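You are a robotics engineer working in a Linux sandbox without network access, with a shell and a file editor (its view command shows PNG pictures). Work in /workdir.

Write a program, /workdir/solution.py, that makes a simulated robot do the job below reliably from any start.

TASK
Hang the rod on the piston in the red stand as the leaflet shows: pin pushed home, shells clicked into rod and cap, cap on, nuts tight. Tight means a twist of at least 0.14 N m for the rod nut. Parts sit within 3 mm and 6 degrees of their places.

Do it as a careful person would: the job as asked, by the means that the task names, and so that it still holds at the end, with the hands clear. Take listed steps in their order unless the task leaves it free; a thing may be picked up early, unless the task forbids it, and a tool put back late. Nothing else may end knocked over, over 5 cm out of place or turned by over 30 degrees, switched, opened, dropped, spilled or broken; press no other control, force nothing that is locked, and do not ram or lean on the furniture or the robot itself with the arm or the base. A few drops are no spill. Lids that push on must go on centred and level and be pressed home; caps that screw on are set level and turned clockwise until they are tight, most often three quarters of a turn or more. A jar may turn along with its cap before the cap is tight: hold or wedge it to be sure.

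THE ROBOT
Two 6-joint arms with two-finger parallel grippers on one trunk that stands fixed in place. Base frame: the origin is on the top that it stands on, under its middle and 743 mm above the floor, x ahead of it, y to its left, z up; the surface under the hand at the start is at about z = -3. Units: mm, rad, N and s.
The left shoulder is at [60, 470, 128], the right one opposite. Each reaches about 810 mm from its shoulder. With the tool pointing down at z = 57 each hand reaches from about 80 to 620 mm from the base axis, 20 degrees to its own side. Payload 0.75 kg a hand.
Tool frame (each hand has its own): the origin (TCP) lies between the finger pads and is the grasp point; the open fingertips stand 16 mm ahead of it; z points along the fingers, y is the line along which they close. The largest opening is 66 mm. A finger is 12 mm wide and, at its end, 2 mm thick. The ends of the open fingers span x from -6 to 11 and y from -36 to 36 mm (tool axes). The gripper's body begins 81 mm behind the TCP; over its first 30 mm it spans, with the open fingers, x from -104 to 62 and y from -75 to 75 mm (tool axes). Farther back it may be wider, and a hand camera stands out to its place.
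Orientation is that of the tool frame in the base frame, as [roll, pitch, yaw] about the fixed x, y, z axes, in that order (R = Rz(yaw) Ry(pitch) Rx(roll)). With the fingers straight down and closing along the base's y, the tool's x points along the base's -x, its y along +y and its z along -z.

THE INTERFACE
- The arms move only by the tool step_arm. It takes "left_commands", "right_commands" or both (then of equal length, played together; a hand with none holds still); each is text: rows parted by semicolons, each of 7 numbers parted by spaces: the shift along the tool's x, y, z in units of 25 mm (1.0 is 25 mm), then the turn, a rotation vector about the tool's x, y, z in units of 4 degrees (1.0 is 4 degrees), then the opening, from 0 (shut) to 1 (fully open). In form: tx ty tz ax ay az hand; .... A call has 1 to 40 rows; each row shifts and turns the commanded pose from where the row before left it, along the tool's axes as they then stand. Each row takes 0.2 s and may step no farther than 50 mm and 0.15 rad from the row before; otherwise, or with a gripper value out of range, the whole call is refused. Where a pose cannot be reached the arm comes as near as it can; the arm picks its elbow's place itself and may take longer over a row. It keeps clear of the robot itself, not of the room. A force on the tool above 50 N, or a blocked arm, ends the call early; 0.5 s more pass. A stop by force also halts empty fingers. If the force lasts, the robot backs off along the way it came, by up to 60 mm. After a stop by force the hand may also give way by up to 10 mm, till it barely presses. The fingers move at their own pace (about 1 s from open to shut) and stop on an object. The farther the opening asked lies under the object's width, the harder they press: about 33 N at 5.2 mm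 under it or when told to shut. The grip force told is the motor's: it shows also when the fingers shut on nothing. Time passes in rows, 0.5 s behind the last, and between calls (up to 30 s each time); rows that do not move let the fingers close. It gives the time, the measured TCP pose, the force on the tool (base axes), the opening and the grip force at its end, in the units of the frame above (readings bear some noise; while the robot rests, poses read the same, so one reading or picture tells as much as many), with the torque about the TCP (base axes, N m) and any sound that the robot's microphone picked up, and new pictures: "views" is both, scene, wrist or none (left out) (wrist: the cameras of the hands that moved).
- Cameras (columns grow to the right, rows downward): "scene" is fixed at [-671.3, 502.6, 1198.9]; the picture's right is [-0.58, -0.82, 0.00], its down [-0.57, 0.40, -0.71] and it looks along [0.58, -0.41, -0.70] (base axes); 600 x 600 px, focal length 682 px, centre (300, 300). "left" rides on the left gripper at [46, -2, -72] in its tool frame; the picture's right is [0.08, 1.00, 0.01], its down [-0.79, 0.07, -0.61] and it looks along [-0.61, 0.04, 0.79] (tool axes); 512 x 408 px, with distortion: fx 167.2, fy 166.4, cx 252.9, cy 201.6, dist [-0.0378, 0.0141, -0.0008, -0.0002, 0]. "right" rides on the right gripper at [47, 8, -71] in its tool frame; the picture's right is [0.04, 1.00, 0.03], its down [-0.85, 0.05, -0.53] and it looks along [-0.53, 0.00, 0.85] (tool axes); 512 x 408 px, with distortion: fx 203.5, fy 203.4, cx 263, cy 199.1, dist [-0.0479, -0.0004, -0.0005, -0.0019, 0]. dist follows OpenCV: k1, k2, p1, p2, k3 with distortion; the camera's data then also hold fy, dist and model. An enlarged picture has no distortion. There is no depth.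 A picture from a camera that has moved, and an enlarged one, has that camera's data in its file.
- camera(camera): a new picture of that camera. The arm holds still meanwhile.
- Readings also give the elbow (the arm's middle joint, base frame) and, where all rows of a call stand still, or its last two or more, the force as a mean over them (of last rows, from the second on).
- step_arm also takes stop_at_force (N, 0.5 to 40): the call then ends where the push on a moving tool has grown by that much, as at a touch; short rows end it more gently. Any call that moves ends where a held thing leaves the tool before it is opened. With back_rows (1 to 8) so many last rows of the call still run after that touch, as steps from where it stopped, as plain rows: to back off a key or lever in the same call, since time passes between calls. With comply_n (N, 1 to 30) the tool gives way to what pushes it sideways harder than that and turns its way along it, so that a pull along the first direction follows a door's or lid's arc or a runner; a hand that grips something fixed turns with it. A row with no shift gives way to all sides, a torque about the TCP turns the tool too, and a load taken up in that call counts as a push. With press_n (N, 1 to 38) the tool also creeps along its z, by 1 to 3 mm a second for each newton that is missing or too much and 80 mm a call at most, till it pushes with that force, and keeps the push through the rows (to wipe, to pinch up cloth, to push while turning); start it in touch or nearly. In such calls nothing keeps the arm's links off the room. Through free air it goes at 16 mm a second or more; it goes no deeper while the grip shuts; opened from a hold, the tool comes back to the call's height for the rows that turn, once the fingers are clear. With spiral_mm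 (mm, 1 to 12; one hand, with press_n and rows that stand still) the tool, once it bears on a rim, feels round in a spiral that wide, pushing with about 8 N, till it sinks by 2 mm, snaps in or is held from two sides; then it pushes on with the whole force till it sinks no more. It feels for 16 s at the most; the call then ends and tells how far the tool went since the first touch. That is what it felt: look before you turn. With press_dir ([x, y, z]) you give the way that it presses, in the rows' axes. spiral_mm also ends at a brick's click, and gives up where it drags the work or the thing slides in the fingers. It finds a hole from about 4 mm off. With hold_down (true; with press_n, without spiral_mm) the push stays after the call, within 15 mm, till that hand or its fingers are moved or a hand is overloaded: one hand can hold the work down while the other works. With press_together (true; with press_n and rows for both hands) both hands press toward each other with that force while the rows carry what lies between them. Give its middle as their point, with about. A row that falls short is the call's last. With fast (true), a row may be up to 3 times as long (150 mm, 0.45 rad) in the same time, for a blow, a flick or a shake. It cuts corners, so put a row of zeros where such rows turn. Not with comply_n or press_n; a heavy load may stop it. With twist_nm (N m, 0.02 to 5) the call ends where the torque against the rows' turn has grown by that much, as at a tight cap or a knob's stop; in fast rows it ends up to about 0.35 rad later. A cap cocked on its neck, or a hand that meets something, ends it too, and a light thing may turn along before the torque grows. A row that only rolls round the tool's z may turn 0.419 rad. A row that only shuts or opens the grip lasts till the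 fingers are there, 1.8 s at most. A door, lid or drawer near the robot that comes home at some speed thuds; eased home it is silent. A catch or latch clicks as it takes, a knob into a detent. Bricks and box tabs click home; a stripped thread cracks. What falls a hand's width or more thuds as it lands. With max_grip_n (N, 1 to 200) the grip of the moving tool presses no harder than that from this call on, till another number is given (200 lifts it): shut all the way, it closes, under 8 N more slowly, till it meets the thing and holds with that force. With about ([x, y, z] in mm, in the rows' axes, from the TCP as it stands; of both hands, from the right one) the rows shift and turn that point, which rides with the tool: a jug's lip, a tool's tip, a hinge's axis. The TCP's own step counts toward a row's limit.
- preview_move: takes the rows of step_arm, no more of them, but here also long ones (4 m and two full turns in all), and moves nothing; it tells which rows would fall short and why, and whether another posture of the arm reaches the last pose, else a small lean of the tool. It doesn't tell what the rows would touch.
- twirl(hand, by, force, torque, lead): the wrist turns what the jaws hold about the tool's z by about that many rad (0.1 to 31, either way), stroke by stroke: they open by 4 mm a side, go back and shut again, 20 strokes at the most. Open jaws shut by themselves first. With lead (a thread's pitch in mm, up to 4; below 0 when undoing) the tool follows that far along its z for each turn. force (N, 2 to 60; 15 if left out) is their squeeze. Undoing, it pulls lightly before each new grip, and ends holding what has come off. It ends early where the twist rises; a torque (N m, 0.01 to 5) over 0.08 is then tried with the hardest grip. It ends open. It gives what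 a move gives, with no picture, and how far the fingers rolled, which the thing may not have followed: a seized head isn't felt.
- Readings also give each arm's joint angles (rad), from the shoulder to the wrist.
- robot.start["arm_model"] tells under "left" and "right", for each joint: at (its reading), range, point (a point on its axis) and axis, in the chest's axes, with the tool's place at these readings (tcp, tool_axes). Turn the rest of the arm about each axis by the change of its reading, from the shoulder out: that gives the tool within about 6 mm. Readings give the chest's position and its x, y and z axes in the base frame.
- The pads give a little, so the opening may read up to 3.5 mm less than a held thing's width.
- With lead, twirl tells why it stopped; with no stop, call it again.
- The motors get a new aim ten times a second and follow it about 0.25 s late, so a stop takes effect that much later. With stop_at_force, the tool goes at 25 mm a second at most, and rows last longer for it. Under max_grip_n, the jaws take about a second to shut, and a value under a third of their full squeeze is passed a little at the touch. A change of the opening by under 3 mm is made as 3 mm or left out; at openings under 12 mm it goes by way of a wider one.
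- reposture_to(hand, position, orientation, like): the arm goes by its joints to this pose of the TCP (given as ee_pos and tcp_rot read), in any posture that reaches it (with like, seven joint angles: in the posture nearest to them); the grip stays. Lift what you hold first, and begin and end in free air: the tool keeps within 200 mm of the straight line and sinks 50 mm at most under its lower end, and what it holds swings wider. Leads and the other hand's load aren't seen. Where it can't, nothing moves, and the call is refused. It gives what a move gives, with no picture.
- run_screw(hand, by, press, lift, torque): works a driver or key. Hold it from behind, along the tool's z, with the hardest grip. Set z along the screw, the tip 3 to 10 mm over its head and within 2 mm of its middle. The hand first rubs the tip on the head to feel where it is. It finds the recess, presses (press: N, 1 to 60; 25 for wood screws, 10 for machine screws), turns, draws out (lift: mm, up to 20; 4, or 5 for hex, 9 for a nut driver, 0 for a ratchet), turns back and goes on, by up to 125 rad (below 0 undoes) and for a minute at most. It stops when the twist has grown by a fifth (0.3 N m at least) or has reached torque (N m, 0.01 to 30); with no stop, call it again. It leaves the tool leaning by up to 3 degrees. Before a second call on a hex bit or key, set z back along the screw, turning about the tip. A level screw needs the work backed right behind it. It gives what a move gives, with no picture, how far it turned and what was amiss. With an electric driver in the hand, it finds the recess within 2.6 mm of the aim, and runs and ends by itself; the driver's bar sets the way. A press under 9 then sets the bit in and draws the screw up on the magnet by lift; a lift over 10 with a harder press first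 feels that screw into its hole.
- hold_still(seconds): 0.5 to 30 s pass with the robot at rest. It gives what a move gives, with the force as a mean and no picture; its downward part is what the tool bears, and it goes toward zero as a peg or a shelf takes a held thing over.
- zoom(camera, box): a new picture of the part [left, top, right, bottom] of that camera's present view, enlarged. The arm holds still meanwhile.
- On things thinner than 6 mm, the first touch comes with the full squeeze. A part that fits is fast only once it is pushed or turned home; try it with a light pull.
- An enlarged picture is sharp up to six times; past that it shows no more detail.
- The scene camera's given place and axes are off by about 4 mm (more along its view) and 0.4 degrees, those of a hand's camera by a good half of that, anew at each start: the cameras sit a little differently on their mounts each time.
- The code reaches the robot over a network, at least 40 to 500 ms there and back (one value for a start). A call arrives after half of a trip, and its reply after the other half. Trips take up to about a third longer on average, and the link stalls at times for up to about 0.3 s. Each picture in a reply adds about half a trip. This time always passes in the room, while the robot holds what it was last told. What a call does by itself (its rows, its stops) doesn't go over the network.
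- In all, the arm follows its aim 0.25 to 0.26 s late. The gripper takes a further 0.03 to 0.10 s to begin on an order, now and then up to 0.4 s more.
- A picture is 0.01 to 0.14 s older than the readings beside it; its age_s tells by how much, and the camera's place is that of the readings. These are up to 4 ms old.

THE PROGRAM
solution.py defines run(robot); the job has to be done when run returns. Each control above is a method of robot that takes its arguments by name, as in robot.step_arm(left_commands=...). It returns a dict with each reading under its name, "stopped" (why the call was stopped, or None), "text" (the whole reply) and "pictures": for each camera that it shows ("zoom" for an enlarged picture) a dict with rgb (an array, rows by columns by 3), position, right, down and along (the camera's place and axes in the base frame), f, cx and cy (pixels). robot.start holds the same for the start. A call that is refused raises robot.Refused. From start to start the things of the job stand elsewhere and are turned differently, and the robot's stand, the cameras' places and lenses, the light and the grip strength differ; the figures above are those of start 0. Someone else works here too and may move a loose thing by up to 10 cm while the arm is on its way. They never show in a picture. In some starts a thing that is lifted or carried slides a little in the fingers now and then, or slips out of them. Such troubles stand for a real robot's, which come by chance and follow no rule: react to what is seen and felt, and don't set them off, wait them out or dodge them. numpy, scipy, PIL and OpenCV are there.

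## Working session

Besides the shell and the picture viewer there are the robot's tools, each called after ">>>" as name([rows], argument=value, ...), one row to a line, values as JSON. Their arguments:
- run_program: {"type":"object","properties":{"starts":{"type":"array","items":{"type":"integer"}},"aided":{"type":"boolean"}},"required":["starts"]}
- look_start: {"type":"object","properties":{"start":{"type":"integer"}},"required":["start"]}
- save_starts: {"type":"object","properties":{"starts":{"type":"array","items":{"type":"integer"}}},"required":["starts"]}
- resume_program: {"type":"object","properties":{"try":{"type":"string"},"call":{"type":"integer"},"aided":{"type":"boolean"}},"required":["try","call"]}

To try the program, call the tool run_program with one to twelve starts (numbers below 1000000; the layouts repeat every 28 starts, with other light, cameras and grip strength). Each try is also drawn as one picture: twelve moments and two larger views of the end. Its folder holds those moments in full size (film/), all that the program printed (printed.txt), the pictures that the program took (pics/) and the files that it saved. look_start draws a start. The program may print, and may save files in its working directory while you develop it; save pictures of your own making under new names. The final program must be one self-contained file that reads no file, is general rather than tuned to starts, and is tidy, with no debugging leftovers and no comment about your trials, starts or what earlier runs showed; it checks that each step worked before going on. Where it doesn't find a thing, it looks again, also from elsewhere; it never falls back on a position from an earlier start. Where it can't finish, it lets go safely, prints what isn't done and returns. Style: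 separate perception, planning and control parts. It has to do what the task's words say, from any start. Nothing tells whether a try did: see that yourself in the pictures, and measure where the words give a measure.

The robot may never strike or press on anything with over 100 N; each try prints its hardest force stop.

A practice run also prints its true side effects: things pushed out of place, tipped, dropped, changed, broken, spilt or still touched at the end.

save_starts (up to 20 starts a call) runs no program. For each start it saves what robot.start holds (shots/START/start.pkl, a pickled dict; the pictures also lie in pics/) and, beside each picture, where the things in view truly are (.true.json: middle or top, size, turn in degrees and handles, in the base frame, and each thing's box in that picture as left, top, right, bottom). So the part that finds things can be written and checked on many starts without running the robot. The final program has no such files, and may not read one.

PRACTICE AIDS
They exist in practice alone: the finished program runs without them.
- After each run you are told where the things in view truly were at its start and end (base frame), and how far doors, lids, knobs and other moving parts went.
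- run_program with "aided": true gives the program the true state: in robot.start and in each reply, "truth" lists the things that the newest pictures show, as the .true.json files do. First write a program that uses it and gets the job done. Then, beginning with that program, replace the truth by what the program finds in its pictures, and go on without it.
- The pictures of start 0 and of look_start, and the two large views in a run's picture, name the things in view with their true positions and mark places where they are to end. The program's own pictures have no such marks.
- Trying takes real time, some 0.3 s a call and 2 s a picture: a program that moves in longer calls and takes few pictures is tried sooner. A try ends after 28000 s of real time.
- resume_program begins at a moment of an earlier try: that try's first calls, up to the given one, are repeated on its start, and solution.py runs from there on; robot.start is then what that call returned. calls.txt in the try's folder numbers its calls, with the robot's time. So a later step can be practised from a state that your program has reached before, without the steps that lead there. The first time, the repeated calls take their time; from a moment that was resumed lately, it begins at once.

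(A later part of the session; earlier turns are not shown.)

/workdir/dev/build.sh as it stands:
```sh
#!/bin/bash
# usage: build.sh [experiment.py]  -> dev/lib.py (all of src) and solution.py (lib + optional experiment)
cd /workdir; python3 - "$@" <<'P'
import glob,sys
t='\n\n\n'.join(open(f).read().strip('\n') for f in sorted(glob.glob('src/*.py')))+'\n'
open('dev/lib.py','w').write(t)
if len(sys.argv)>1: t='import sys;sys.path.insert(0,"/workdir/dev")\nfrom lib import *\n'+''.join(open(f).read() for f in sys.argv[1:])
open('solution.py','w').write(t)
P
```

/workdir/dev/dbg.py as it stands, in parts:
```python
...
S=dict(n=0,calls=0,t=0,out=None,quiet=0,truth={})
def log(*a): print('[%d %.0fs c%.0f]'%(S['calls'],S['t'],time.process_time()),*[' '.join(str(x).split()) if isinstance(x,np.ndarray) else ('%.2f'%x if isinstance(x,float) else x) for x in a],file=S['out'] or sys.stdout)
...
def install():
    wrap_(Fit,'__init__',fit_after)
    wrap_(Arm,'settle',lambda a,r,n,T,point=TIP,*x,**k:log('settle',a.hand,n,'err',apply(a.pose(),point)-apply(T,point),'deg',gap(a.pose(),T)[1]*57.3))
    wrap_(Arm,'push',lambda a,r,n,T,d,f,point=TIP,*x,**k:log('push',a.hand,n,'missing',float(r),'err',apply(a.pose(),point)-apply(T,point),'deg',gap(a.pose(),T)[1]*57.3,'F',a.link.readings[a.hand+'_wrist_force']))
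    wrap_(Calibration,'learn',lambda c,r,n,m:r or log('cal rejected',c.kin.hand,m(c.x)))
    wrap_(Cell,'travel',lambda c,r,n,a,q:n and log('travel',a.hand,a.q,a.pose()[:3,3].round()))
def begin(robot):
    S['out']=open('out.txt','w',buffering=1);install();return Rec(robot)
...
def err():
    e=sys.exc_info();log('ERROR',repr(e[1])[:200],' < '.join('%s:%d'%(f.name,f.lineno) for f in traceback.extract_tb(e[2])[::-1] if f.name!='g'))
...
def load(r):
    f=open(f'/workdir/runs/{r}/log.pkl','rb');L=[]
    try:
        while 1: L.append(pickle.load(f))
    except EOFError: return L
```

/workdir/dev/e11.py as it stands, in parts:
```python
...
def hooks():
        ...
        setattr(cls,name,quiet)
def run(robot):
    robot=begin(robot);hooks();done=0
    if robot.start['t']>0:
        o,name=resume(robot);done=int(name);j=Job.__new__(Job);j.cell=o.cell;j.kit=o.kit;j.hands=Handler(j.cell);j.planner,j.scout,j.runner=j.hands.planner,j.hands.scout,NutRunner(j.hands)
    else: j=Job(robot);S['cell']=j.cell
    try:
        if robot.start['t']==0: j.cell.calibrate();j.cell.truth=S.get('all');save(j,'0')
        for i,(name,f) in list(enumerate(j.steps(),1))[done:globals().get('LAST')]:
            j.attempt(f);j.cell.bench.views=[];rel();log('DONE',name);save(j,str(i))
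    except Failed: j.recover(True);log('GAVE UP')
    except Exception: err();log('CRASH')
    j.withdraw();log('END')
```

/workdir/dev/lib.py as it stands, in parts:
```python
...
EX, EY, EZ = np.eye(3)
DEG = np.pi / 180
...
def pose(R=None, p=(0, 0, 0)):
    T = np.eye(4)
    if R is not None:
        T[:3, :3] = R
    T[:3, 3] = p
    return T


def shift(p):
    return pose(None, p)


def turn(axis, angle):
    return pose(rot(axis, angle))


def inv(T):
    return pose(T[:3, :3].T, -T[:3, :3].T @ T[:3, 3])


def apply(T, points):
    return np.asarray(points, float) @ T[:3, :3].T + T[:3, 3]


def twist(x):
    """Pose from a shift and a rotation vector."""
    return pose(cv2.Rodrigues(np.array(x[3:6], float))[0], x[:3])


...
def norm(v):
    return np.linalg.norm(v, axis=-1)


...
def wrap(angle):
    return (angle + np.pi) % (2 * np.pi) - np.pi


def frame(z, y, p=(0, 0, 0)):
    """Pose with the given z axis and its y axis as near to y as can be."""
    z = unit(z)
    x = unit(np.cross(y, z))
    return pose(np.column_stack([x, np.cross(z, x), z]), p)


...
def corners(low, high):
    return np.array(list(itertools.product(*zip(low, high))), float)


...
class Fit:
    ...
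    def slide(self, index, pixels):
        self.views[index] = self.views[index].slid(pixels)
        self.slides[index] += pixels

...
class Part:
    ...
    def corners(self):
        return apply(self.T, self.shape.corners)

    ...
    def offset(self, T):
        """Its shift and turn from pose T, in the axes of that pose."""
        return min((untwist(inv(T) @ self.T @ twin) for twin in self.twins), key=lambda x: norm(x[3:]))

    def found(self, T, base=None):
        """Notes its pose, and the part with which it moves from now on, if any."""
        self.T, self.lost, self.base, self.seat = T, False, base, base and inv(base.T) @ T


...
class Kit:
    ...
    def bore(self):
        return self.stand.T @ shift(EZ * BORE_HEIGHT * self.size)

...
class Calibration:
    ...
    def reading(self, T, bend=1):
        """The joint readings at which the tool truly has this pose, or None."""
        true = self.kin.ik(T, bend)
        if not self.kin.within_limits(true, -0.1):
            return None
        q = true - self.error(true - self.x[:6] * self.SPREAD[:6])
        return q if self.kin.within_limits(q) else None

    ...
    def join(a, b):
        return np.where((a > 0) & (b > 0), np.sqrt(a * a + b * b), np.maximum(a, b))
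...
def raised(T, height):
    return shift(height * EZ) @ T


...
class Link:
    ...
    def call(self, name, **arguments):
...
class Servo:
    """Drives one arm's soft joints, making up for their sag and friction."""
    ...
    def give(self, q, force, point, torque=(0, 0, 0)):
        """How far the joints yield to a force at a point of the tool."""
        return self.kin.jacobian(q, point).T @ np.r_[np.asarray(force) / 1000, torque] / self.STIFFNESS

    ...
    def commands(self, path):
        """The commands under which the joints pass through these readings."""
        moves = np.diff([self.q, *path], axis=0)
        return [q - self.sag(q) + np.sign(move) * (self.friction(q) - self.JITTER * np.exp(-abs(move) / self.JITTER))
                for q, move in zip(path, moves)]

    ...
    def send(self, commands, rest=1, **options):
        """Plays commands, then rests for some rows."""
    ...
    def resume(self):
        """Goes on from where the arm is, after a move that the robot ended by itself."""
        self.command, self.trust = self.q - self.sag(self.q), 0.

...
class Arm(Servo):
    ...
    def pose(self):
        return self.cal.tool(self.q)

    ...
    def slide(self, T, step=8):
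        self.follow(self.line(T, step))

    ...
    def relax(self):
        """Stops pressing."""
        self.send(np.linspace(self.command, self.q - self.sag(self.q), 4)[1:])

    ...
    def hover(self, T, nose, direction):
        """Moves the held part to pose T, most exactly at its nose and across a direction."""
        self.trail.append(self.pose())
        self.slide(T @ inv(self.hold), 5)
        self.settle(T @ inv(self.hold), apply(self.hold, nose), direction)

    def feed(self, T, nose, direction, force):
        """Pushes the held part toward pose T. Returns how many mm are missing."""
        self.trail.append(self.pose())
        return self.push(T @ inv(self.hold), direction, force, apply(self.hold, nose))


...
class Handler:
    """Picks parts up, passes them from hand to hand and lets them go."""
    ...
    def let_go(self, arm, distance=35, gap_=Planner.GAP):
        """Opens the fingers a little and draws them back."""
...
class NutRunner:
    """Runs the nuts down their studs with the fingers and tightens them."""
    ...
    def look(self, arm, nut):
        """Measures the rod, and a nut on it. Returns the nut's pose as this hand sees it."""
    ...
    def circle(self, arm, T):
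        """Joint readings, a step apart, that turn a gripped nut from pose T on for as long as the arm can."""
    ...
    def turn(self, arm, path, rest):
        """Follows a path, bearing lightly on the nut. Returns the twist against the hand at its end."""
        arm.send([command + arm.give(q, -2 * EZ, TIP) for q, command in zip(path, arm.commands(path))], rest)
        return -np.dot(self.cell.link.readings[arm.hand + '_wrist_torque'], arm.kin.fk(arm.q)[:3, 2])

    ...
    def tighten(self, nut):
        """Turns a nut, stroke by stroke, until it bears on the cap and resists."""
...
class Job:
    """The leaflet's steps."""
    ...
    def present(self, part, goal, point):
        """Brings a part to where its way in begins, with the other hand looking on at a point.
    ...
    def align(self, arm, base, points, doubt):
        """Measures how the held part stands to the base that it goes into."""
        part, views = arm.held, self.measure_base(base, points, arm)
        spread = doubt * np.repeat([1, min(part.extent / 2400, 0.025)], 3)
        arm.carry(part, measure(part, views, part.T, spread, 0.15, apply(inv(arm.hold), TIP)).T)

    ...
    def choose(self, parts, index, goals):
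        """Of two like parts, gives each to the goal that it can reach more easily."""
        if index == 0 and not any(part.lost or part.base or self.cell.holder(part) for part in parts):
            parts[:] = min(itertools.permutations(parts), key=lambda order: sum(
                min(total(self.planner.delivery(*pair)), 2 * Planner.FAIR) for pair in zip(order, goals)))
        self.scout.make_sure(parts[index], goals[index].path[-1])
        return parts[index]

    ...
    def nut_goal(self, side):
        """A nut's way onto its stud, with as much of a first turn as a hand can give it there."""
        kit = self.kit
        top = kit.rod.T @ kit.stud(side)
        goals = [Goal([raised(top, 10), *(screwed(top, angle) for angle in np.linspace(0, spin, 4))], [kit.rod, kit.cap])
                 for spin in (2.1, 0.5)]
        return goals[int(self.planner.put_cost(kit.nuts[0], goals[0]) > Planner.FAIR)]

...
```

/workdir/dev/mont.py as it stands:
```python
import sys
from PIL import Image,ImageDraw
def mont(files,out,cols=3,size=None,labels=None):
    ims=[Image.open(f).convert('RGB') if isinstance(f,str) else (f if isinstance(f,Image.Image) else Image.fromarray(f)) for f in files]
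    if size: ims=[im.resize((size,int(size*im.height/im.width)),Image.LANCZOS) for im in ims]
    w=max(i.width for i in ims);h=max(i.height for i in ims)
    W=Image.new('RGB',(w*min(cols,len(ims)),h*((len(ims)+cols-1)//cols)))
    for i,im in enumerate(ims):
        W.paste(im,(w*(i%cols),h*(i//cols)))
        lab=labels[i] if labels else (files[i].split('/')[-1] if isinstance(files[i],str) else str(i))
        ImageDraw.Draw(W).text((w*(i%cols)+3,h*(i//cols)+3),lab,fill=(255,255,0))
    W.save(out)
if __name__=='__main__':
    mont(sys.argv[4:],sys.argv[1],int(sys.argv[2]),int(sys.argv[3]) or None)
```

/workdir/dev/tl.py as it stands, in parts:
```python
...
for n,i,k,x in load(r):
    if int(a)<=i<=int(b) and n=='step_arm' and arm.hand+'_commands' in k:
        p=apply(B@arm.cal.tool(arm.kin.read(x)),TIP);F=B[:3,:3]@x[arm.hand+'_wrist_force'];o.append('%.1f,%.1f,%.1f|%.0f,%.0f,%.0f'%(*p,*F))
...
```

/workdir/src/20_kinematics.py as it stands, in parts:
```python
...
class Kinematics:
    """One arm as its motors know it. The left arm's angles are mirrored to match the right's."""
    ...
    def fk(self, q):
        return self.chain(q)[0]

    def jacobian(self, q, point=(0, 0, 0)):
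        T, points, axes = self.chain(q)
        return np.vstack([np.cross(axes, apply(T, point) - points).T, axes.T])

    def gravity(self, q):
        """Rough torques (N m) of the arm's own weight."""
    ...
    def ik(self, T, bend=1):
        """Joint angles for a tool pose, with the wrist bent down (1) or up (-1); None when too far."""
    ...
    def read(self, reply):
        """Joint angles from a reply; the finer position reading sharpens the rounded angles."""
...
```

View /tmp/a.jpg

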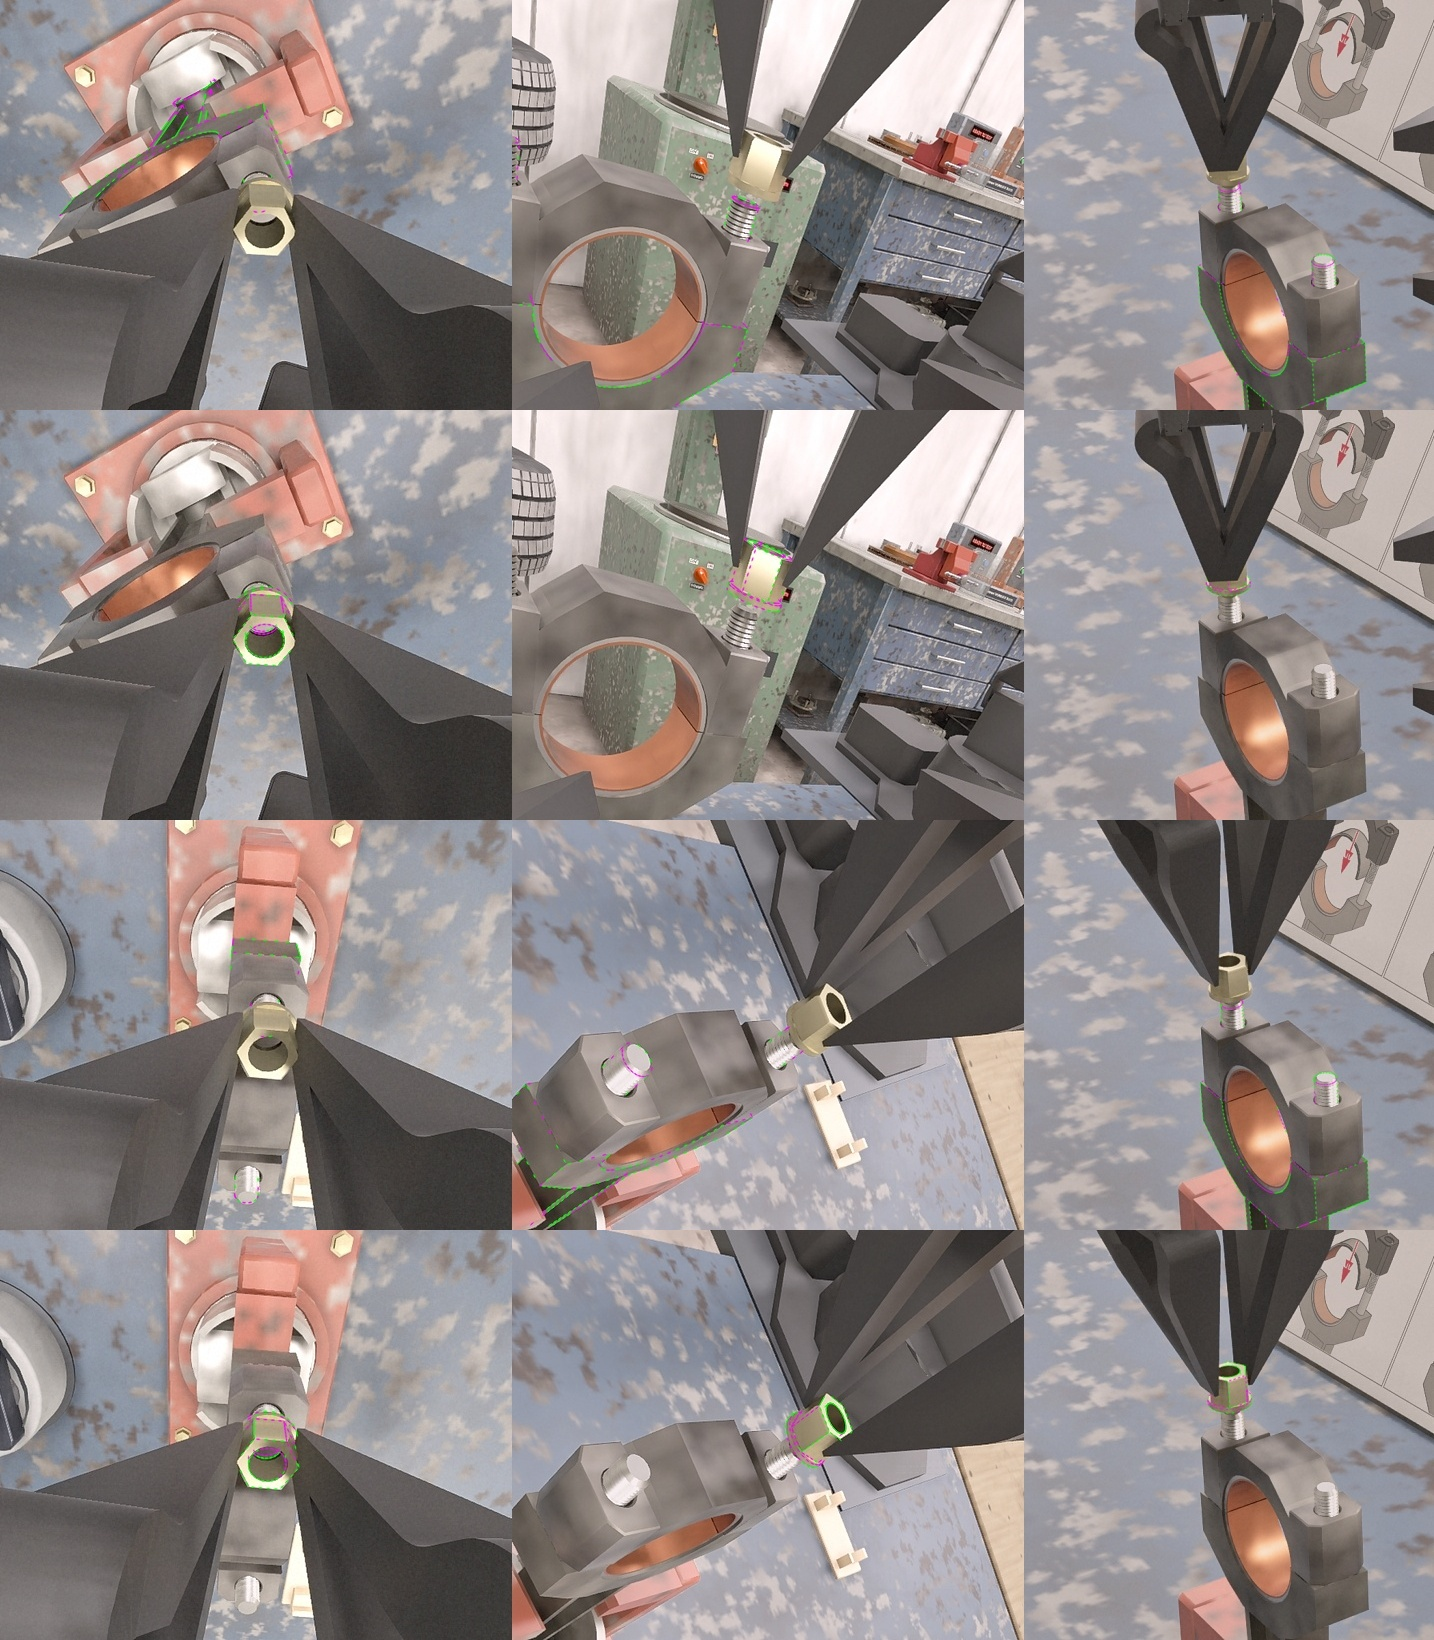

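```bash
cd /workdir; cat src/20_kinematics.py | sed -n 4,83p; cat > dev/t18.py <<'E'
from dbg import *
L=load(sys.argv[1]);hand=sys.argv[2];a,b=int(sys.argv[3]),int(sys.argv[4])
kin=Kinematics(hand,L[0][3]);T=None
np.set_printoptions(precision=0)
for n,c,k,r in L[1:]:
    if c<a or c>b or n!='step_arm' or hand+'_commands' not in k: continue
    q=kin.read(r);sag=kin.gravity(q)*[0,.0023,.0023,0,0,0]
    rows=[np.array(x.split(),float) for x in k[hand+'_commands'].split(';')]
    if T is None: T=kin.fk(q-sag)
    else:
        for x in rows: T=T@twist(x[:6]*np.repeat([25,4*DEG],3))
    cmd=kin.ik(T,np.sign(q[4]))
    tau=kin.jacobian(q,np.zeros(3)).T@np.r_[np.array(r[hand+'_wrist_force'])/1000,r[hand+'_wrist_torque']]
    d=wrap(cmd-q+sag)*1e3;e=-tau/Servo.STIFFNESS*1e3
    print(c,len(rows),sum(norm(x[:6])>0 for x in rows),' '.join('%4.0f'%v for v in d),'|',' '.join('%4.0f'%v for v in e),'|',' '.join('%4.0f'%v for v in d-e))
E
cd dev; python3 t18.py 030_start36 left 675 725
```

```text
class Kinematics:
    """One arm as its motors know it. The left arm's angles are mirrored to match the right's."""

    FLANGE = np.array([[0, 0, 1], [0, 1, 0], [-1, 0, 0.]])

    def __init__(self, hand, start):
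        model = start['arm_model'][hand]
        points = np.array(model['point'])
        self.hand = hand
        self.sign = np.array([-1, 1, 1, -1, 1, -1.]) if hand == 'left' else np.ones(6)
        self.shoulder = points[1] + start['chest position']
        upper = points[3] - points[1]
        self.upper = norm(upper)
        self.fore = norm(points[5] - points[3])
        self.reach = norm(model['tcp'] - points[5])
        heading = rot(2, model['at'][0] * self.sign[0])[:, 0]
        self.crank = np.arctan2(upper @ heading, upper[2]) - model['at'][1]
        self.low, self.high = np.delete(model['range'], 2, axis=0).T

    def chain(self, q):
        """The tool's pose, and a point on each joint's axis with that axis."""
        R1 = rot(2, q[0])
        elbow = self.shoulder + R1 @ rot(1, q[1] + self.crank)[:, 2] * self.upper
        R3 = R1 @ rot(1, q[1] + q[2] - np.pi / 2)
        wrist = elbow + R3[:, 0] * self.fore
        R4 = R3 @ rot(0, q[3])
        R5 = R4 @ rot(1, q[4])
        T = pose(R5 @ rot(0, q[5]) @ self.FLANGE, wrist + R5[:, 0] * self.reach)
        points = np.array([self.shoulder, self.shoulder, elbow, wrist, wrist, wrist])
        return T, points, np.array([EZ, R1[:, 1], R1[:, 1], R3[:, 0], R4[:, 1], R5[:, 0]])

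    def fk(self, q):
        return self.chain(q)[0]

    def jacobian(self, q, point=(0, 0, 0)):
        T, points, axes = self.chain(q)
        return np.vstack([np.cross(axes, apply(T, point) - points).T, axes.T])

    def gravity(self, q):
        """Rough torques (N m) of the arm's own weight."""
        T, points, axes = self.chain(q)
        links = ((0.79, points[1] + (points[2] - points[1]) * 0.87, 2),
                 (0.73, points[2] + (points[3] - points[2]) * 0.62, 3),
                 (0.95, points[3] + T[:3, 2] * 85 - T[:3, 0] * 8, 6))
        torque = np.zeros(6)
        for mass, centre, n in links:
            lever = (centre - points[:n]) * mass * 9.81e-3
            torque[:n] += lever[:, 0] * axes[:n, 1] - lever[:, 1] * axes[:n, 0]
        return torque

    def ik(self, T, bend=1):
        """Joint angles for a tool pose, with the wrist bent down (1) or up (-1); None when too far."""
        w = T[:3, 3] - self.reach * T[:3, 2] - self.shoulder
        a, b, d = self.upper, self.fore, norm(w)
        if not 60 < d < a + b - 0.5:
            return None
        q1 = np.arctan2(w[1], w[0])
        q2 = (np.arctan2(np.hypot(w[0], w[1]), w[2]) - self.crank
              - np.arccos((a * a + d * d - b * b) / (2 * a * d)))
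        q3 = np.arccos((d * d - a * a - b * b) / (2 * a * b)) + self.crank
        M = bend * (rot(2, q1) @ rot(1, q2 + q3 - np.pi / 2)).T @ T[:3, :3] @ self.FLANGE.T
        return np.array([q1, q2, q3, np.arctan2(M[1, 0], -M[2, 0]),
                         bend * np.arccos(np.clip(bend * M[0, 0], -1, 1)), np.arctan2(M[0, 1], M[0, 2])])

    def within_limits(self, q, margin=0.05):
        return q is not None and bool(np.all((q > self.low + margin) & (q < self.high - margin)))

    def read(self, reply):
        """Joint angles from a reply; the finer position reading sharpens the rounded angles."""
        q = np.delete(reply[self.hand + '_joint angles'], 2) * self.sign
        T, F = self.read_pose(reply), self.fk(q)
        error = np.r_[T[:3, 3] - F[:3, 3], untwist(pose(T[:3, :3] @ F[:3, :3].T))[3:]]
        weight = np.repeat([0.012, 1], 3)
        A = np.vstack([self.jacobian(q) * weight[:, None], np.eye(6)])
        return q + np.linalg.lstsq(A, np.r_[error * weight, np.zeros(6)], rcond=None)[0]

    def read_pose(self, reply):
        R = Rotation.from_euler('xyz', reply[self.hand + '_tcp_rot']).as_matrix()
        return pose(R, reply[self.hand + '_ee_pos'])
675 2 1    0    0    0    0    0    0 |   -2    4    2   -1   -3    2 |    2   -4   -2    1    3   -2
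676 1 1   -1  -12  -12    5    2   -8 |    4   -3   -5    3   -7   -1 |   -5   -9   -7    1    9   -6
677 1 1   -1  -12    2    1    1   -7 |    0    1    3    1    5   -2 |   -2  -12   -1    0   -4   -5
678 1 1  -10    0   -8    4    8   -7 |    2    2    1    1   -0   -2 |  -13   -1   -8    3    8   -5
679 1 1   -6  -23   -0    3    4   -7 |   -2   -1    9   -0   21   -1 |   -4  -22   -9    4  -17   -6
680 1 1   -5   -0  -16    4    9   -6 |   -0   -0   -1    0   -3    0 |   -5   -0  -15    4   12   -6
681 1 1   -1  -24    2    3    4   -7 |    3   -0    9    2   19   -4 |   -4  -24   -7    1  -15   -3
685 2 1  -13  -19   -5   11    8  -11 |    3   -1    9    2   22   -4 |  -16  -19  -14    9  -14   -7
686 1 1  -10    3  -17    3    4   -5 |   -1   -3  -10    0  -16    2 |   -9    6   -8    3   20   -6
687 1 1  -12    1  -15    4    5   -6 |   -1   -3  -10    1  -17    3 |  -11    4   -6    4   22   -8
688 1 1  -13  -20   -1    4    6   -7 |   -3    1    9   -1   17    1 |  -10  -21  -10    5  -11   -8
689 1 1  -12  -21   -1    4    6   -6 |   -1   -0    8   -1   19    1 |  -11  -21  -10    5  -13   -7
690 2 2  -12  -18    0    6    2   -5 |    3    2   10    2   19    1 |  -16  -20  -10    4  -17   -6
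691 2 2  -11    4    4    6    2  -10 |    1   18   14    0    2    4 |  -12  -14  -11    6    0  -14
692 2 1   -4    5    5    6    2  -10 |   -1   13   10   -1    2    5 |   -3   -8   -5    6    1  -14
693 2 1   -4   11    5    5    4  -10 |    5   21   17    4    5    1 |   -9  -11  -12    1   -0  -11
694 2 1   -5   12    5    6    4  -11 |    2   15    6    2   -8   -3 |   -6   -3   -1    4   11   -8
695 2 1  -10   11    5    3    4   -9 |   -4   18   14   -5    2   -3 |   -5   -7   -8    7    1   -6
697 4 3   -8  -10   -8    5    6   -6 |   -5    2    3   -2    4   -1 |   -3  -12  -11    7    2   -4
698 2 1   -1    1  -22    3   10   -8 |    3   -5  -11    2  -16   -3 |   -4    6  -11    1   26   -6
699 2 1    1   -6  -15    4    6   -3 |   -0   -3   -6   -1   -9    1 |    1   -3   -9    5   14   -4
700 3 2  -11  -26   -9    8    0  -15 |    0   -4   -2    0    3   -3 |  -11  -21   -7    7   -3  -11
702 17 16   -9  -21    4    2   -1    6 |   -2    0    8   -1   18    4 |   -7  -21   -4    3  -19    2
709 3 2  -10  -24    4    3   -1   -0 |    5    1    9    5   19    5 |  -16  -25   -4   -2  -20   -6
710 1 1  -10  -22    2    3    2   -3 |   -2    0    9   -1   20    3 |   -8  -22   -7    5  -19   -6
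711 1 1  -11    1  -12    5    2   -5 |   -3   -1   -7   -2  -13    4 |   -8    2   -5    8   15  -10
715 2 1   -1    1  -11    2    4  -11 |    5    2   -1    3   -6   -3 |   -7   -1  -10   -1   10   -8
716 1 1   -2  -10   -2    4    8   -7 |    1    1    5    0   11   -2 |   -4  -11   -8    3   -3   -5
717 1 1   -7  -19   -8    5    6   -7 |   -2   -1    6   -2   13    0 |   -4  -18  -13    7   -7   -7
718 2 2   -8    1    1    4    4  -12 |   -5    3   -0   -1   -4   -0 |   -3   -2    1    5    8  -12
719 2 2   -2  -17    7    6   -3   -9 |    6    5   11    6   15    1 |   -8  -22   -4   -0  -18  -10
720 2 1   -2    9    2    5    2   -9 |    8   15   11    7    1    0 |  -10   -6   -9   -2    2   -9
721 2 1   -2   13    4    2    4   -9 |    1   21   17    2    4   -3 |   -3   -7  -13   -0   -0   -6
722 2 1   -2   13    6    2    3   -9 |   -1   23   18    2    5   -1 |   -1  -10  -13    0   -2   -8
723 2 1   -2   13    5    2    3   -9 |   -4   21   17   -2    5   -2 |    2   -7  -12    4   -2   -7
725 4 3   -7   -9   -5    5    1   -7 |    4   -4   -7    4   -7    1 |  -11   -5    2    1    8   -8
```

```bash
cd /workdir; cat > dev/e12.py <<'E'
from e11 import *
def run(robot):
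    robot=begin(robot);hooks();S['quiet']=1
    o,name=resume(robot);j=Job.__new__(Job);j.cell=o.cell;j.kit=o.kit;j.hands=Handler(j.cell);j.planner,j.scout,j.runner=j.hands.planner,j.hands.scout,NutRunner(j.hands)
    kit,rod,nose=j.kit,j.kit.rod,np.zeros(3)
    try:
        goals=[j.nut_goal(s) for s in (-1,1)];nut=j.choose(kit.nuts,0,goals)
        arm,way=j.present(nut,goals[0],goals[0].path[1][:3,3])
        pts=apply(way[1],corners((-25,-25,-43),(25,25,24)))
        def see(tag):
            j.align(arm,rod,pts,.6);log('SEE',tag,(inv(rod.T)@arm.pose()@arm.hold)[:3,3]-way[1][:3,3],'rod',rod.offset(kit.bore())[3:]*57.3)
        def depth(): return (rod.T@way[1])[2,3]-(arm.pose()@arm.hold)[2,3]
        j.align(arm,rod,pts,1.5)
        for i in range(12):
            arm.hover(raised(rod.T@way[1],2),nose,EZ);see('hover')
            arm.hover(raised(rod.T@way[1],1),nose,EZ)
            arm.feed(raised(rod.T@way[1],-8),nose,-EZ,3);see('touch %.1f'%depth())
            if depth()<1.6:
                if i%2:
                    r=j.cell.link.call('step_arm',**{arm.hand+'_commands':'0 0 0 0 0 0 0'},press_n=4,spiral_mm=3);arm.resume();see('spiral %.1f'%depth())
                else:
                    T=rod.T@way[1]@inv(arm.hold);pt=apply(arm.hold,nose);D=[]
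                    for rad in (.6,1.2,2,3):
                        path=[arm.cal.reading(shift([rad*np.cos(a),rad*np.sin(a),0])@T) for a in np.arange(8)*np.pi/4]
                        arm.send([c+arm.give(arm.q,-3*EZ,pt) for c in arm.commands(path)],1);D.append(depth())
                        if depth()>1.6: break
                    see('rub '+str(np.array(D)))
            arm.relax();arm.slide(raised(arm.pose(),5))
    except Exception: err()
E
sed -i 's/^def run(robot)/def run(robot)/' dev/e11.py; dev/build.sh dev/e12.py; head -5 solution.py
```

```text
import sys;sys.path.insert(0,"/workdir/dev")
from lib import *
from e11 import *
def run(robot):
    robot=begin(robot);hooks();S['quiet']=1
```

>>> resume_program(try="030_start36", call=646, aided=true)

```text
start 36: the program ran to its end; ended at 1726 s after 366 calls; force stops 0; side effects: wj rod nut0 is still touched; picture: runs/031_start36/film.png
truly, at the start (base frame, mm): studded rod middle [190.0, 206.0, 9.0], turned -158.0 degrees; wrist pin middle [183.0, 337.0, 20.0], turned -93.0 degrees; rod cap middle [381.0, -97.0, 14.0], turned 54.0 degrees; bearing shell middle [293.0, -31.0, 9.0], turned 142.0 degrees; bearing shell middle [325.0, -209.0, 9.0], turned -150.0 degrees; rod nut middle [278.0, 62.0, 4.0], turned 160.0 degrees; rod nut middle [350.0, -361.0, 4.0], turned 126.0 degrees; bare piston middle [176.0, 16.0, 37.0], turned 177.0 degrees; leaflet middle [513.0, 197.0, 133.0], turned -85.0 degrees
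truly, at the end (base frame, mm): studded rod middle [176.0, 17.0, 111.0], turned 177.0 degrees; wrist pin middle [175.0, 16.0, 40.0], turned -94.0 degrees; rod cap middle [176.0, 17.0, 179.0], turned 177.0 degrees; bearing shell middle [176.0, 17.0, 152.0], turned -3.0 degrees; bearing shell middle [176.0, 17.0, 175.0], turned -3.0 degrees; rod nut middle [178.0, 47.0, 202.0], turned -180.0 degrees; rod nut middle [350.0, -361.0, 4.0], turned 126.0 degrees; bare piston middle [176.0, 16.0, 37.0], turned 177.0 degrees; leaflet middle [513.0, 197.0, 133.0], turned -85.0 degrees
```

```bash
cd /workdir; grep -E "SEE|>>|ERROR" runs/031_start36/out.txt | cut -c1-230
```

```text
[680 1232s c7] SEE hover [-0.43 -0.03 1.31] rod [-1.4 0.04 0.08]
[693 1247s c8] SEE touch 0.5 [-0.22 0.43 -0.4 ] rod [-1.47 0.01 0.05]
[700 1260s c9] SEE rub [ 0.25  0.36 -0.06 -0.21] [-0.49 0.21 -0.26] rod [-0.99 0.09 0.02]
[710 1271s c10] SEE hover [ 1.07 -0.51 4.55] rod [-0.56 -0.08 -0.84]
[728 1292s c11] SEE touch -2.4 [-0.18 -0.12 -0.52] rod [-0.96 0.31 -1.19]
[729 1311s c11]   >> step_arm the left tool went since the first touch: [-0.6, -0.4, -0.9]
[732 1311s c12] SEE spiral 1.5 [-0.02 -0.27 -0.49] rod [-1.06 0.3 -0.59]
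[741 1321s c13] SEE hover [-0.08 0.5 1.53] rod [-1.17 0.12 -0.55]
[753 1334s c13] SEE touch -0.3 [ 0.02 0.2 -0.42] rod [-1.35 0.16 -0.49]
[760 1348s c14] SEE rub [0.58 0.56 0.58 0.08] [-0.15 0.3 -0.45] rod [-0.87 0.19 -0.28]
[768 1356s c15] SEE hover [0.67 1.37 3.02] rod [-1.4 0.12 -0.06]
[778 1368s c15] SEE touch 0.2 [-0.09 -0.01 -0.46] rod [-1.43 0.3 -0.02]
[779 1387s c15]   >> step_arm the left tool went since the first touch: [-3.4, -1.6, -0.3]
[782 1387s c16] SEE spiral 0.8 [-0.13 0.01 -0.56] rod [-0.9 -0.71 0.67]
[797 1404s c17] SEE hover [ 2.88 -0.17 1.1 ] rod [-0.99 -0. 0.23]
[808 1416s c18] SEE touch 0.8 [-0.33 0.28 -0.6 ] rod [-1.09 -0.19 -1.54]
[815 1429s c18] SEE rub [0.59 0.5  0.48 0.47] [-0.35 0.21 -0.56] rod [-0.92 -0.01 -1.61]
[824 1438s c19] SEE hover [-0.25 0.76 2.12] rod [-1.22 -0.06 -1.6 ]
[839 1455s c20] SEE touch 0.5 [-0.15 0.43 -0.57] rod [-1.13 -0.11 -1.93]
[840 1475s c20]   >> step_arm the left tool went since the first touch: [-4.9, -0.1, 0.2]
[843 1475s c20] SEE spiral 0.3 [ 0.21 0.27 -0.39] rod [-1.08 -1.4 -0.36]
[855 1488s c21] SEE hover [4.71 0.37 2.33] rod [-1.3 -0.01 -1.27]
[865 1499s c22] SEE touch 0.2 [-0.53 0.21 -0.48] rod [-1.34 0.12 -0.19]
[872 1513s c23] SEE rub [0.58 0.48 0.26 0.05] [-0.48 0.36 -0.37] rod [-0.48 0.25 -0.34]
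[886 1528s c23] SEE hover [-0.36 3.08 3.25] rod [-1.48 0.09 -0.29]
[898 1541s c24] SEE touch 0.3 [-0.39 0.38 -0.45] rod [-1.48 0.11 -0.01]
[899 1561s c24]   >> step_arm the left tool went since the first touch: [-5.4, -0.8, 0.3]
[902 1561s c25] SEE spiral 0.1 [ 0.1 0.4 -0.38] rod [-1.14 -1.29 1.22]
[912 1572s c26] SEE hover [0.02 0.1 1.1 ] rod [-1.01 -1.2 1.43]
[927 1589s c27] SEE touch 0.6 [ 3.06 1.2 -0.35] rod [-1.47 -0.04 0.41]
[934 1602s c27] SEE rub [0.35 0.66 0.49 0.42] [-0.54 0.16 -0.37] rod [-0.87 -0.02 -0.09]
[943 1612s c28] SEE hover [-0.37 -0.22 -0.49] rod [-0.7 -0.24 0.45]
[954 1624s c29] SEE touch 1.4 [-0.36 0.15 -0.44] rod [-0.67 -0.14 0.56]
[955 1644s c29]   >> step_arm the left tool went since the first touch: [0.3, 0.1, -2.6]
[958 1644s c30] SEE spiral 3.3 [-0.05 -0.1 -0.42] rod [-0.82 -0.25 0.57]
[970 1657s c30] SEE hover [-0.18 0.31 1.42] rod [-0.9 -0.11 1.37]
[979 1667s c30] SEE touch 0.9 [-0.42 0.44 -0.46] rod [-1.05 -0.03 1.31]
[986 1680s c31] SEE rub [0.73 0.7  0.21 0.21] [-0.38 0.34 -0.41] rod [-0.65 0.06 1.21]
[997 1692s c31] SEE hover [-0.26 2.22 3.32] rod [-1.4 -0.04 1.19]
[1006 1701s c32] SEE touch -0.1 [-0.26 0.21 -0.36] rod [-1.14 0.03 0.25]
[1007 1720s c32]   >> step_arm the left tool went since the first touch: [0.2, -0.7, -0.3]
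[1010 1720s c32] SEE spiral 0.6 [ 0.44 0.09 -0.49] rod [-0.84 0.06 0.05]
```

```bash
cd /workdir; ls runs/031_start36/pics | grep png | wc -l; ls runs/031_start36/pics | grep png | sed -n 18,40p | tr '\n' ' '; grep -E "nutlook|push.*missing [4-9]|stroke" runs/030_start10/out.txt | sed -n 1,14p | cut -c1-150; echo; sed -n '/CHECKPOINT 7/,$p' runs/030_start15/out.txt | grep -E "nutlook|push.*missing|stroke|ERROR|align" | cut -c1-190 | head -30
```

```text
119
1046_zoom.png 1055_zoom.png 1056_zoom.png 1057_zoom.png 1064_zoom.png 1065_zoom.png 1066_zoom.png 1068_zoom.png 1069_zoom.png 1070_zoom.png 699_zoom.png 703_left.png 704_zoom.png 705_zoom.png 707_zoom.png 708_zoom.png 723_left.png 725_right.png 726_zoom.png 727_zoom.png 728_zoom.png 732_zoom.png 733_zoom.png [328 631s c93] push left 9 missing 6.07 err [ 0.3 -0.15 6.07] deg 0.61 F [0.9, 0.0, 35.3]
[403 751s c97] push right 6 missing 5.34 err [1.3 1.03 5.34] deg 0.68 F [-1.3, -1.3, 17.6]
[540 985s c117] push right 7 missing 6.96 err [0.08 0.13 6.96] deg 0.57 F [0.9, 0.6, 8.8]
[547 1001s c117] stroke peak 0.12 12 5/11.8 5 8
[550 1001s c118] nutlook h 8.75 yaw 2.08 rod [ 1.42 -0.02 -0.06]
[597 1087s c122] push left 7 missing 5.47 err [0.34 0.29 5.47] deg 0.44 F [1.0, -4.4, 11.7]
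[603 1101s c122] stroke peak 0.10 6 6 9
[606 1101s c123] nutlook h 6.12 yaw 36.31 rod [ 1.34 -0.09 0.02]
[654 1198s c127] push right 7 missing 5.13 err [-0.18 0.19 5.13] deg 0.80 F [-1.1, -5.6, 2.8]
[659 1209s c127] ERROR Failed('the right arm cannot move straight there') line:1682 < slide:1686 < let_go:2164 < stroke:2284 < start_nut:2568 < <lambd
[669 1227s c130] nutlook h 6.52 yaw 34.11 rod [ 1.38 -0.15 -0.01]
[680 1253s c130] stroke peak 0.09 9 6 2 8 6 1 9
[686 1267s c132] nutlook h 5.65 yaw 50.36 rod [ 1.37 -0.08 -0.01]
[699 1294s c132] stroke peak 0.12 5 11 4 9

[717 1199s c135] fit121 align nut sc 0.40 [118, 60, 84] [ 0.18 0.32 -3.58 -1.06 0.36 -0.47] sl [0.13 0.09 0.08]
[717 1199s c136] fit122 align nut sc 0.41 [118, 60, 84] [ 0.18 0.32 -3.62 -1.47 0.69 -1.07] sl [0.13 0.1 0.07]
[717 1199s c136] fit123 align nut sc 0.41 [117, 60, 84] [ 0. 0.01 -0.02 -0.18 0.07 -0.09] sl [0.13 0.1 0.06]
[717 1199s c136] fit124 align nut sc 0.41 [118, 60, 84] [ 0.18 0.31 -3.62 -1.58 0.85 -1.53] sl [0.14 0.12 0.07]
[717 1199s c136] fit125 align nut sc 0.41 [117, 60, 84] [ 0. 0.01 -0.01 -0.09 0.01 0.03] sl [0.13 0.11 0.07]
[717 1199s c136] align nut in rod [ 1.8 -29.87 164.24 -0.13 0.48 -60.59] w 12.00
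[726 1207s c136] fit127 align nut sc 0.41 [119, 58, 81] [-0.04 0.01 0.11 -0.07 0.03 -0.06] sl [0.11 0.08 0.03]
[726 1207s c136] fit128 align nut sc 0.41 [118, 58, 82] [-0.04 0. 0.12 -0.12 0.09 -0.2 ] sl [0.12 0.09 0.04]
[726 1207s c136] fit129 align nut sc 0.41 [119, 58, 81] [ 0.01 0.01 -0.01 -0.05 -0. -0.03] sl [0.12 0.09 0.04]
[726 1207s c137] fit130 align nut sc 0.41 [119, 58, 81] [-0.03 0.01 0.12 -0.31 0.34 -0.59] sl [0.13 0.1 0.05]
[726 1207s c137] fit131 align nut sc 0.42 [118, 58, 81] [-0.01 0.01 -0.01 -0.02 -0.01 -0. ] sl [0.12 0.1 0.05]
[726 1207s c137] align nut in rod [ 0.08 -30.79 161.11 -0.26 -0.23 -59.97] w 12.00
[733 1217s c137] push right 6 missing 6.01 err [-0.14 0.98 6.01] deg 0.58 F [-0.3, -0.4, 10.5]
[738 1226s c137] stroke peak 0.08 7 6
[741 1226s c137] nutlook h 6.82 yaw 56.06 rod [ 1.4 -0.11 -0.68]
[767 1285s c141] fit145 align nut sc 0.47 [110, 98] [-0.59 0.17 0.64 0.8 1.23 -0.17] sl [0.05 0.05]
[767 1285s c141] align nut in rod [ 2.03 32.3 166.99 -2.41 0.78 179.73] w 12.00
[777 1293s c142] fit147 align nut sc 0.48 [109, 98, 12] [-0.11 -0.04 0.02 0.18 0.27 -0.02] sl [0.12 0.13 0.19]
[777 1293s c142] align nut in rod [ 0.47 30.34 161.05 0.47 -0.46 -179.99] w 12.00
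[792 1310s c142] push right 7 missing 5.36 err [0.23 1.63 5.36] deg 0.82 F [0.9, 4.1, 12.4]
[799 1325s c142] stroke peak 0.13 13 8/12.0 7 8
[802 1325s c142] nutlook h 6.37 yaw 21.07 rod [ 1.47 -0.05 -0.76]
[811 1343s c145] nutlook h 6.89 yaw 55.92 rod [ 1.41 -0.02 -0.71]
[824 1370s c145] stroke peak 0.13 12 8/12.0 13 13/12.0 10/12.0 8 11
[830 1385s c146] nutlook h 5.89 yaw 56.70 rod [ 1.2 -0.04 -0.84]
[844 1411s c147] stroke peak 0.11 9 7 10 8
[851 1436s c148] nutlook h 4.96 yaw 58.99 rod [ 0.98 -0.07 -1.36]
[866 1462s c148] stroke peak 0.11 10 9 9 7
[871 1477s c148] nutlook h 3.88 yaw 56.45 rod [ 0.75 -0.04 -1.38]
[883 1500s c149] stroke peak 0.12 11 11 8 7
```

```bash
cd /workdir; ls runs/031_start36/pics | grep png | sort -n | sed -n 11,32p | tr '\n' ' '; cd runs/031_start36/pics; python3 /workdir/dev/mont.py /tmp/a.png 3 440 $(ls | grep png | sort -n | sed -n 14,19p)
```

```text
728_zoom.png 732_zoom.png 733_zoom.png 734_zoom.png 745_zoom.png 746_zoom.png 747_zoom.png 752_zoom.png 753_zoom.png 754_zoom.png 762_zoom.png 763_zoom.png 764_zoom.png 781_zoom.png 782_zoom.png 783_zoom.png 785_zoom.png 786_zoom.png 787_zoom.png 794_zoom.png 795_zoom.png 796_zoom.png 
```

View /tmp/a.png

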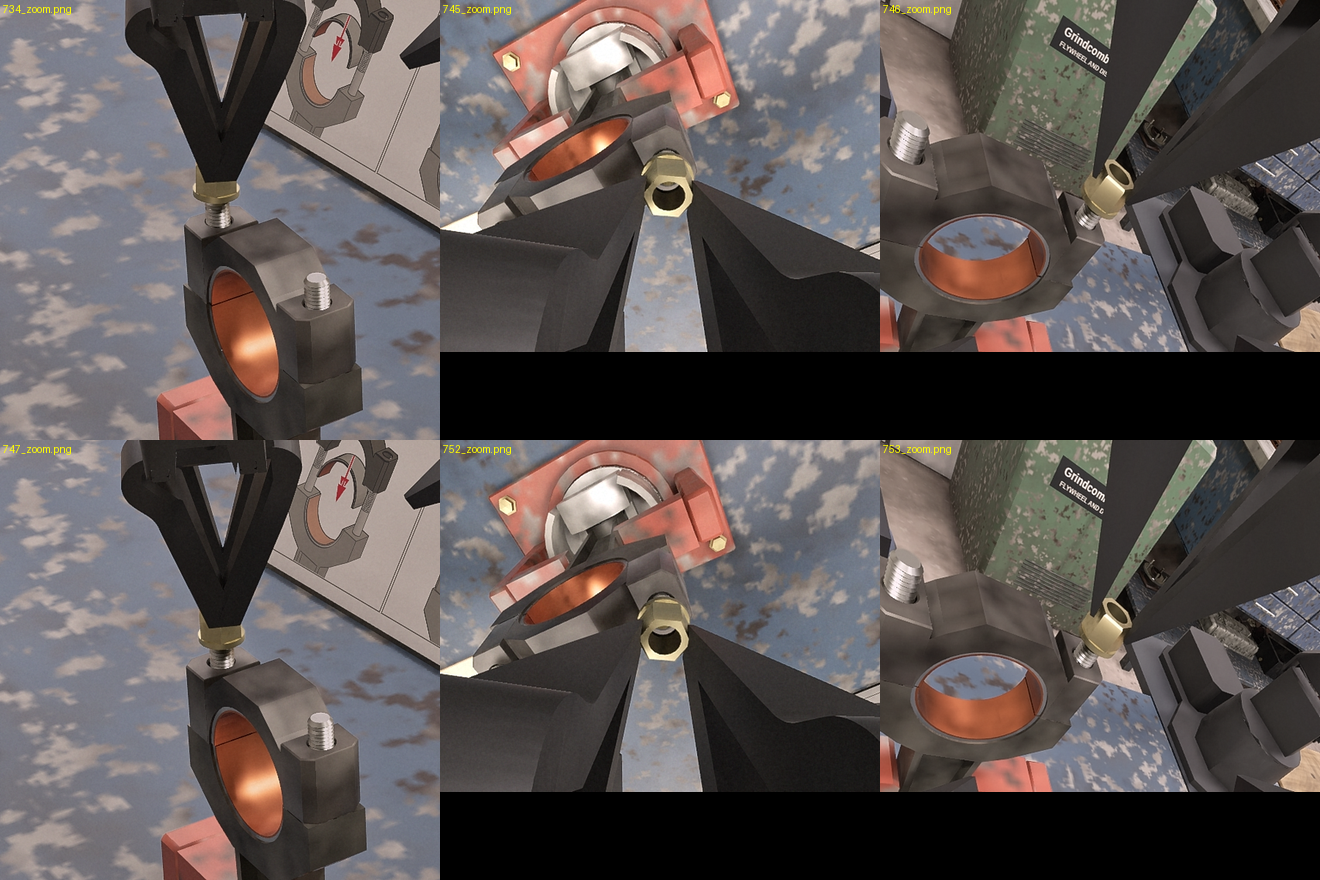

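```bash
cd /workdir; python3 - <<'E'
s=open('dev/e12.py').read()
a=s.index("        for i in range(12):");b=s.index("    except Exception")
s=s[:a]+'''        arm.hover(raised(rod.T@way[1],2),nose,EZ);see('hover')
        arm.hover(raised(rod.T@way[1],1),nose,EZ)
        arm.feed(raised(rod.T@way[1],-8),nose,-EZ,3);see('touch %.1f'%depth())
        T=arm.pose()@arm.hold;T=frame(rod.T[:3,2],T[:3,1],T[:3,3]);path=j.runner.circle(arm,T);log('n',len(path))
        for i in range(0,len(path),10):
            f=j.runner.turn(arm,path[i:i+10],1);see('turn %d %.2f %.1f'%(i+10,f,depth()))
        nut.found(arm.pose()@arm.hold,rod);j.hands.let_go(arm,18,4.5);j.runner.look(arm,nut);rel()
        j.runner.tighten(nut);rel()
'''+s[b:]
open('dev/e12.py','w').write(s)
E
dev/build.sh dev/e12.py
```

```text
(no output)
```

>>> resume_program(try="030_start36", call=646, aided=true)

```text
start 36: the program ran to its end; ended at 1681 s after 262 calls; force stops 0; side effects: none; picture: runs/032_start36/film.png
truly, at the start (base frame, mm): studded rod middle [190.0, 206.0, 9.0], turned -158.0 degrees; wrist pin middle [183.0, 337.0, 20.0], turned -93.0 degrees; rod cap middle [381.0, -97.0, 14.0], turned 54.0 degrees; bearing shell middle [293.0, -31.0, 9.0], turned 142.0 degrees; bearing shell middle [325.0, -209.0, 9.0], turned -150.0 degrees; rod nut middle [278.0, 62.0, 4.0], turned 160.0 degrees; rod nut middle [350.0, -361.0, 4.0], turned 126.0 degrees; bare piston middle [176.0, 16.0, 37.0], turned 177.0 degrees; leaflet middle [513.0, 197.0, 133.0], turned -85.0 degrees
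truly, at the end (base frame, mm): studded rod middle [177.0, 17.0, 111.0], turned 171.0 degrees; rod cap middle [177.0, 18.0, 179.0], turned 171.0 degrees; bearing shell middle [177.0, 17.0, 152.0], turned -9.0 degrees; bearing shell middle [177.0, 18.0, 175.0], turned -9.0 degrees; rod nut middle [182.0, 48.0, 193.0], turned 116.0 degrees; rod nut middle [350.0, -361.0, 4.0], turned 126.0 degrees; bare piston middle [176.0, 16.0, 37.0], turned 171.0 degrees; leaflet middle [513.0, 197.0, 133.0], turned -85.0 degrees
```

```bash
cd /workdir; grep -E "SEE|>>|ERROR|nutlook|stroke" runs/032_start36/out.txt | cut -c1-150
```

```text
[682 1234s c7] SEE hover [ 0. -0.39 1.72] rod [-1.35 0.08 0.04]
[697 1250s c8] SEE touch 0.1 [-0.15 0.22 -0.13] rod [-1.45 0. 0.73]
[701 1256s c8] SEE turn 10 0.07 0.2 [-0.3 -0.25 -0.38] rod [-1.17 -0.13 0.62]
[705 1261s c9] SEE turn 20 0.06 0.4 [-0.24 -0.16 -0.45] rod [-1.44 -0.41 0.63]
[709 1267s c10] SEE turn 30 0.08 1.0 [-0.36 -0.17 -0.78] rod [-1.47 -0.22 0.61]
[713 1272s c10] SEE turn 40 0.10 0.8 [-0.62 -0.36 -1. ] rod [-1.37 -0.28 0.74]
[717 1278s c11] SEE turn 50 0.06 1.1 [-0.46 0.08 -1.03] rod [-1.55 -0.37 0.34]
[721 1283s c12] SEE turn 60 0.02 1.2 [-0.61 0.19 -1.12] rod [-1.6 -0.48 0.08]
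[725 1287s c12] SEE turn 70 0.06 1.1 [-0.62 0.4 -1.1 ] rod [-1.61 -0.57 0.06]
[731 1294s c13] nutlook h 8.06 yaw 27.58 rod [-1.49 -0.19 0.39]
[741 1327s c15] nutlook h 8.40 yaw 30.82 rod [-1.49 -0.19 0.47]
[751 1352s c15] stroke peak 0.10 7 5 8 9 5 2 5/12.1 9 6 6 6
[757 1367s c16] nutlook h 7.33 yaw 34.09 rod [-1.4 -0.11 0.18]
[772 1397s c16] stroke peak 0.11 8 7 7 11
[778 1412s c17] nutlook h 6.34 yaw 33.81 rod [-1.45 -0.22 0.13]
[791 1439s c17] stroke peak 0.07 7 6 5 3
[797 1454s c18] nutlook h 5.20 yaw 32.86 rod [-1.39 -0.24 0.32]
[808 1480s c18] stroke peak 0.09 9 7 8 7
[814 1495s c19] nutlook h 3.99 yaw 31.03 rod [-1.39 -0.01 0.09]
[828 1524s c19] stroke peak 0.09 9 9 6 7
[834 1538s c20] nutlook h 3.08 yaw 33.29 rod [-1.4 -0.21 0.39]
[845 1565s c20] stroke peak 0.09 4 5 8 6
[851 1580s c21] nutlook h 2.18 yaw 32.60 rod [-1.46 -0.21 0.19]
[861 1605s c21] stroke peak 0.08 7 6 7 8
[867 1620s c22] nutlook h 1.01 yaw 31.45 rod [-1.47 -0.05 0.05]
[905 1679s c22] stroke peak 0.29 11 9 8 3 6 3 6 8 7 9 8 6 10 6 9 6 14 12/12.1 14/12.1 16/12.1 17/12.1 18/12.1 18/12.1 19/12.1 23/12.1 23/12.5 29/12.5
[908 1679s c23] nutlook h 0.18 yaw 2.30 rod [-0.84 0.08 -6.23]
```

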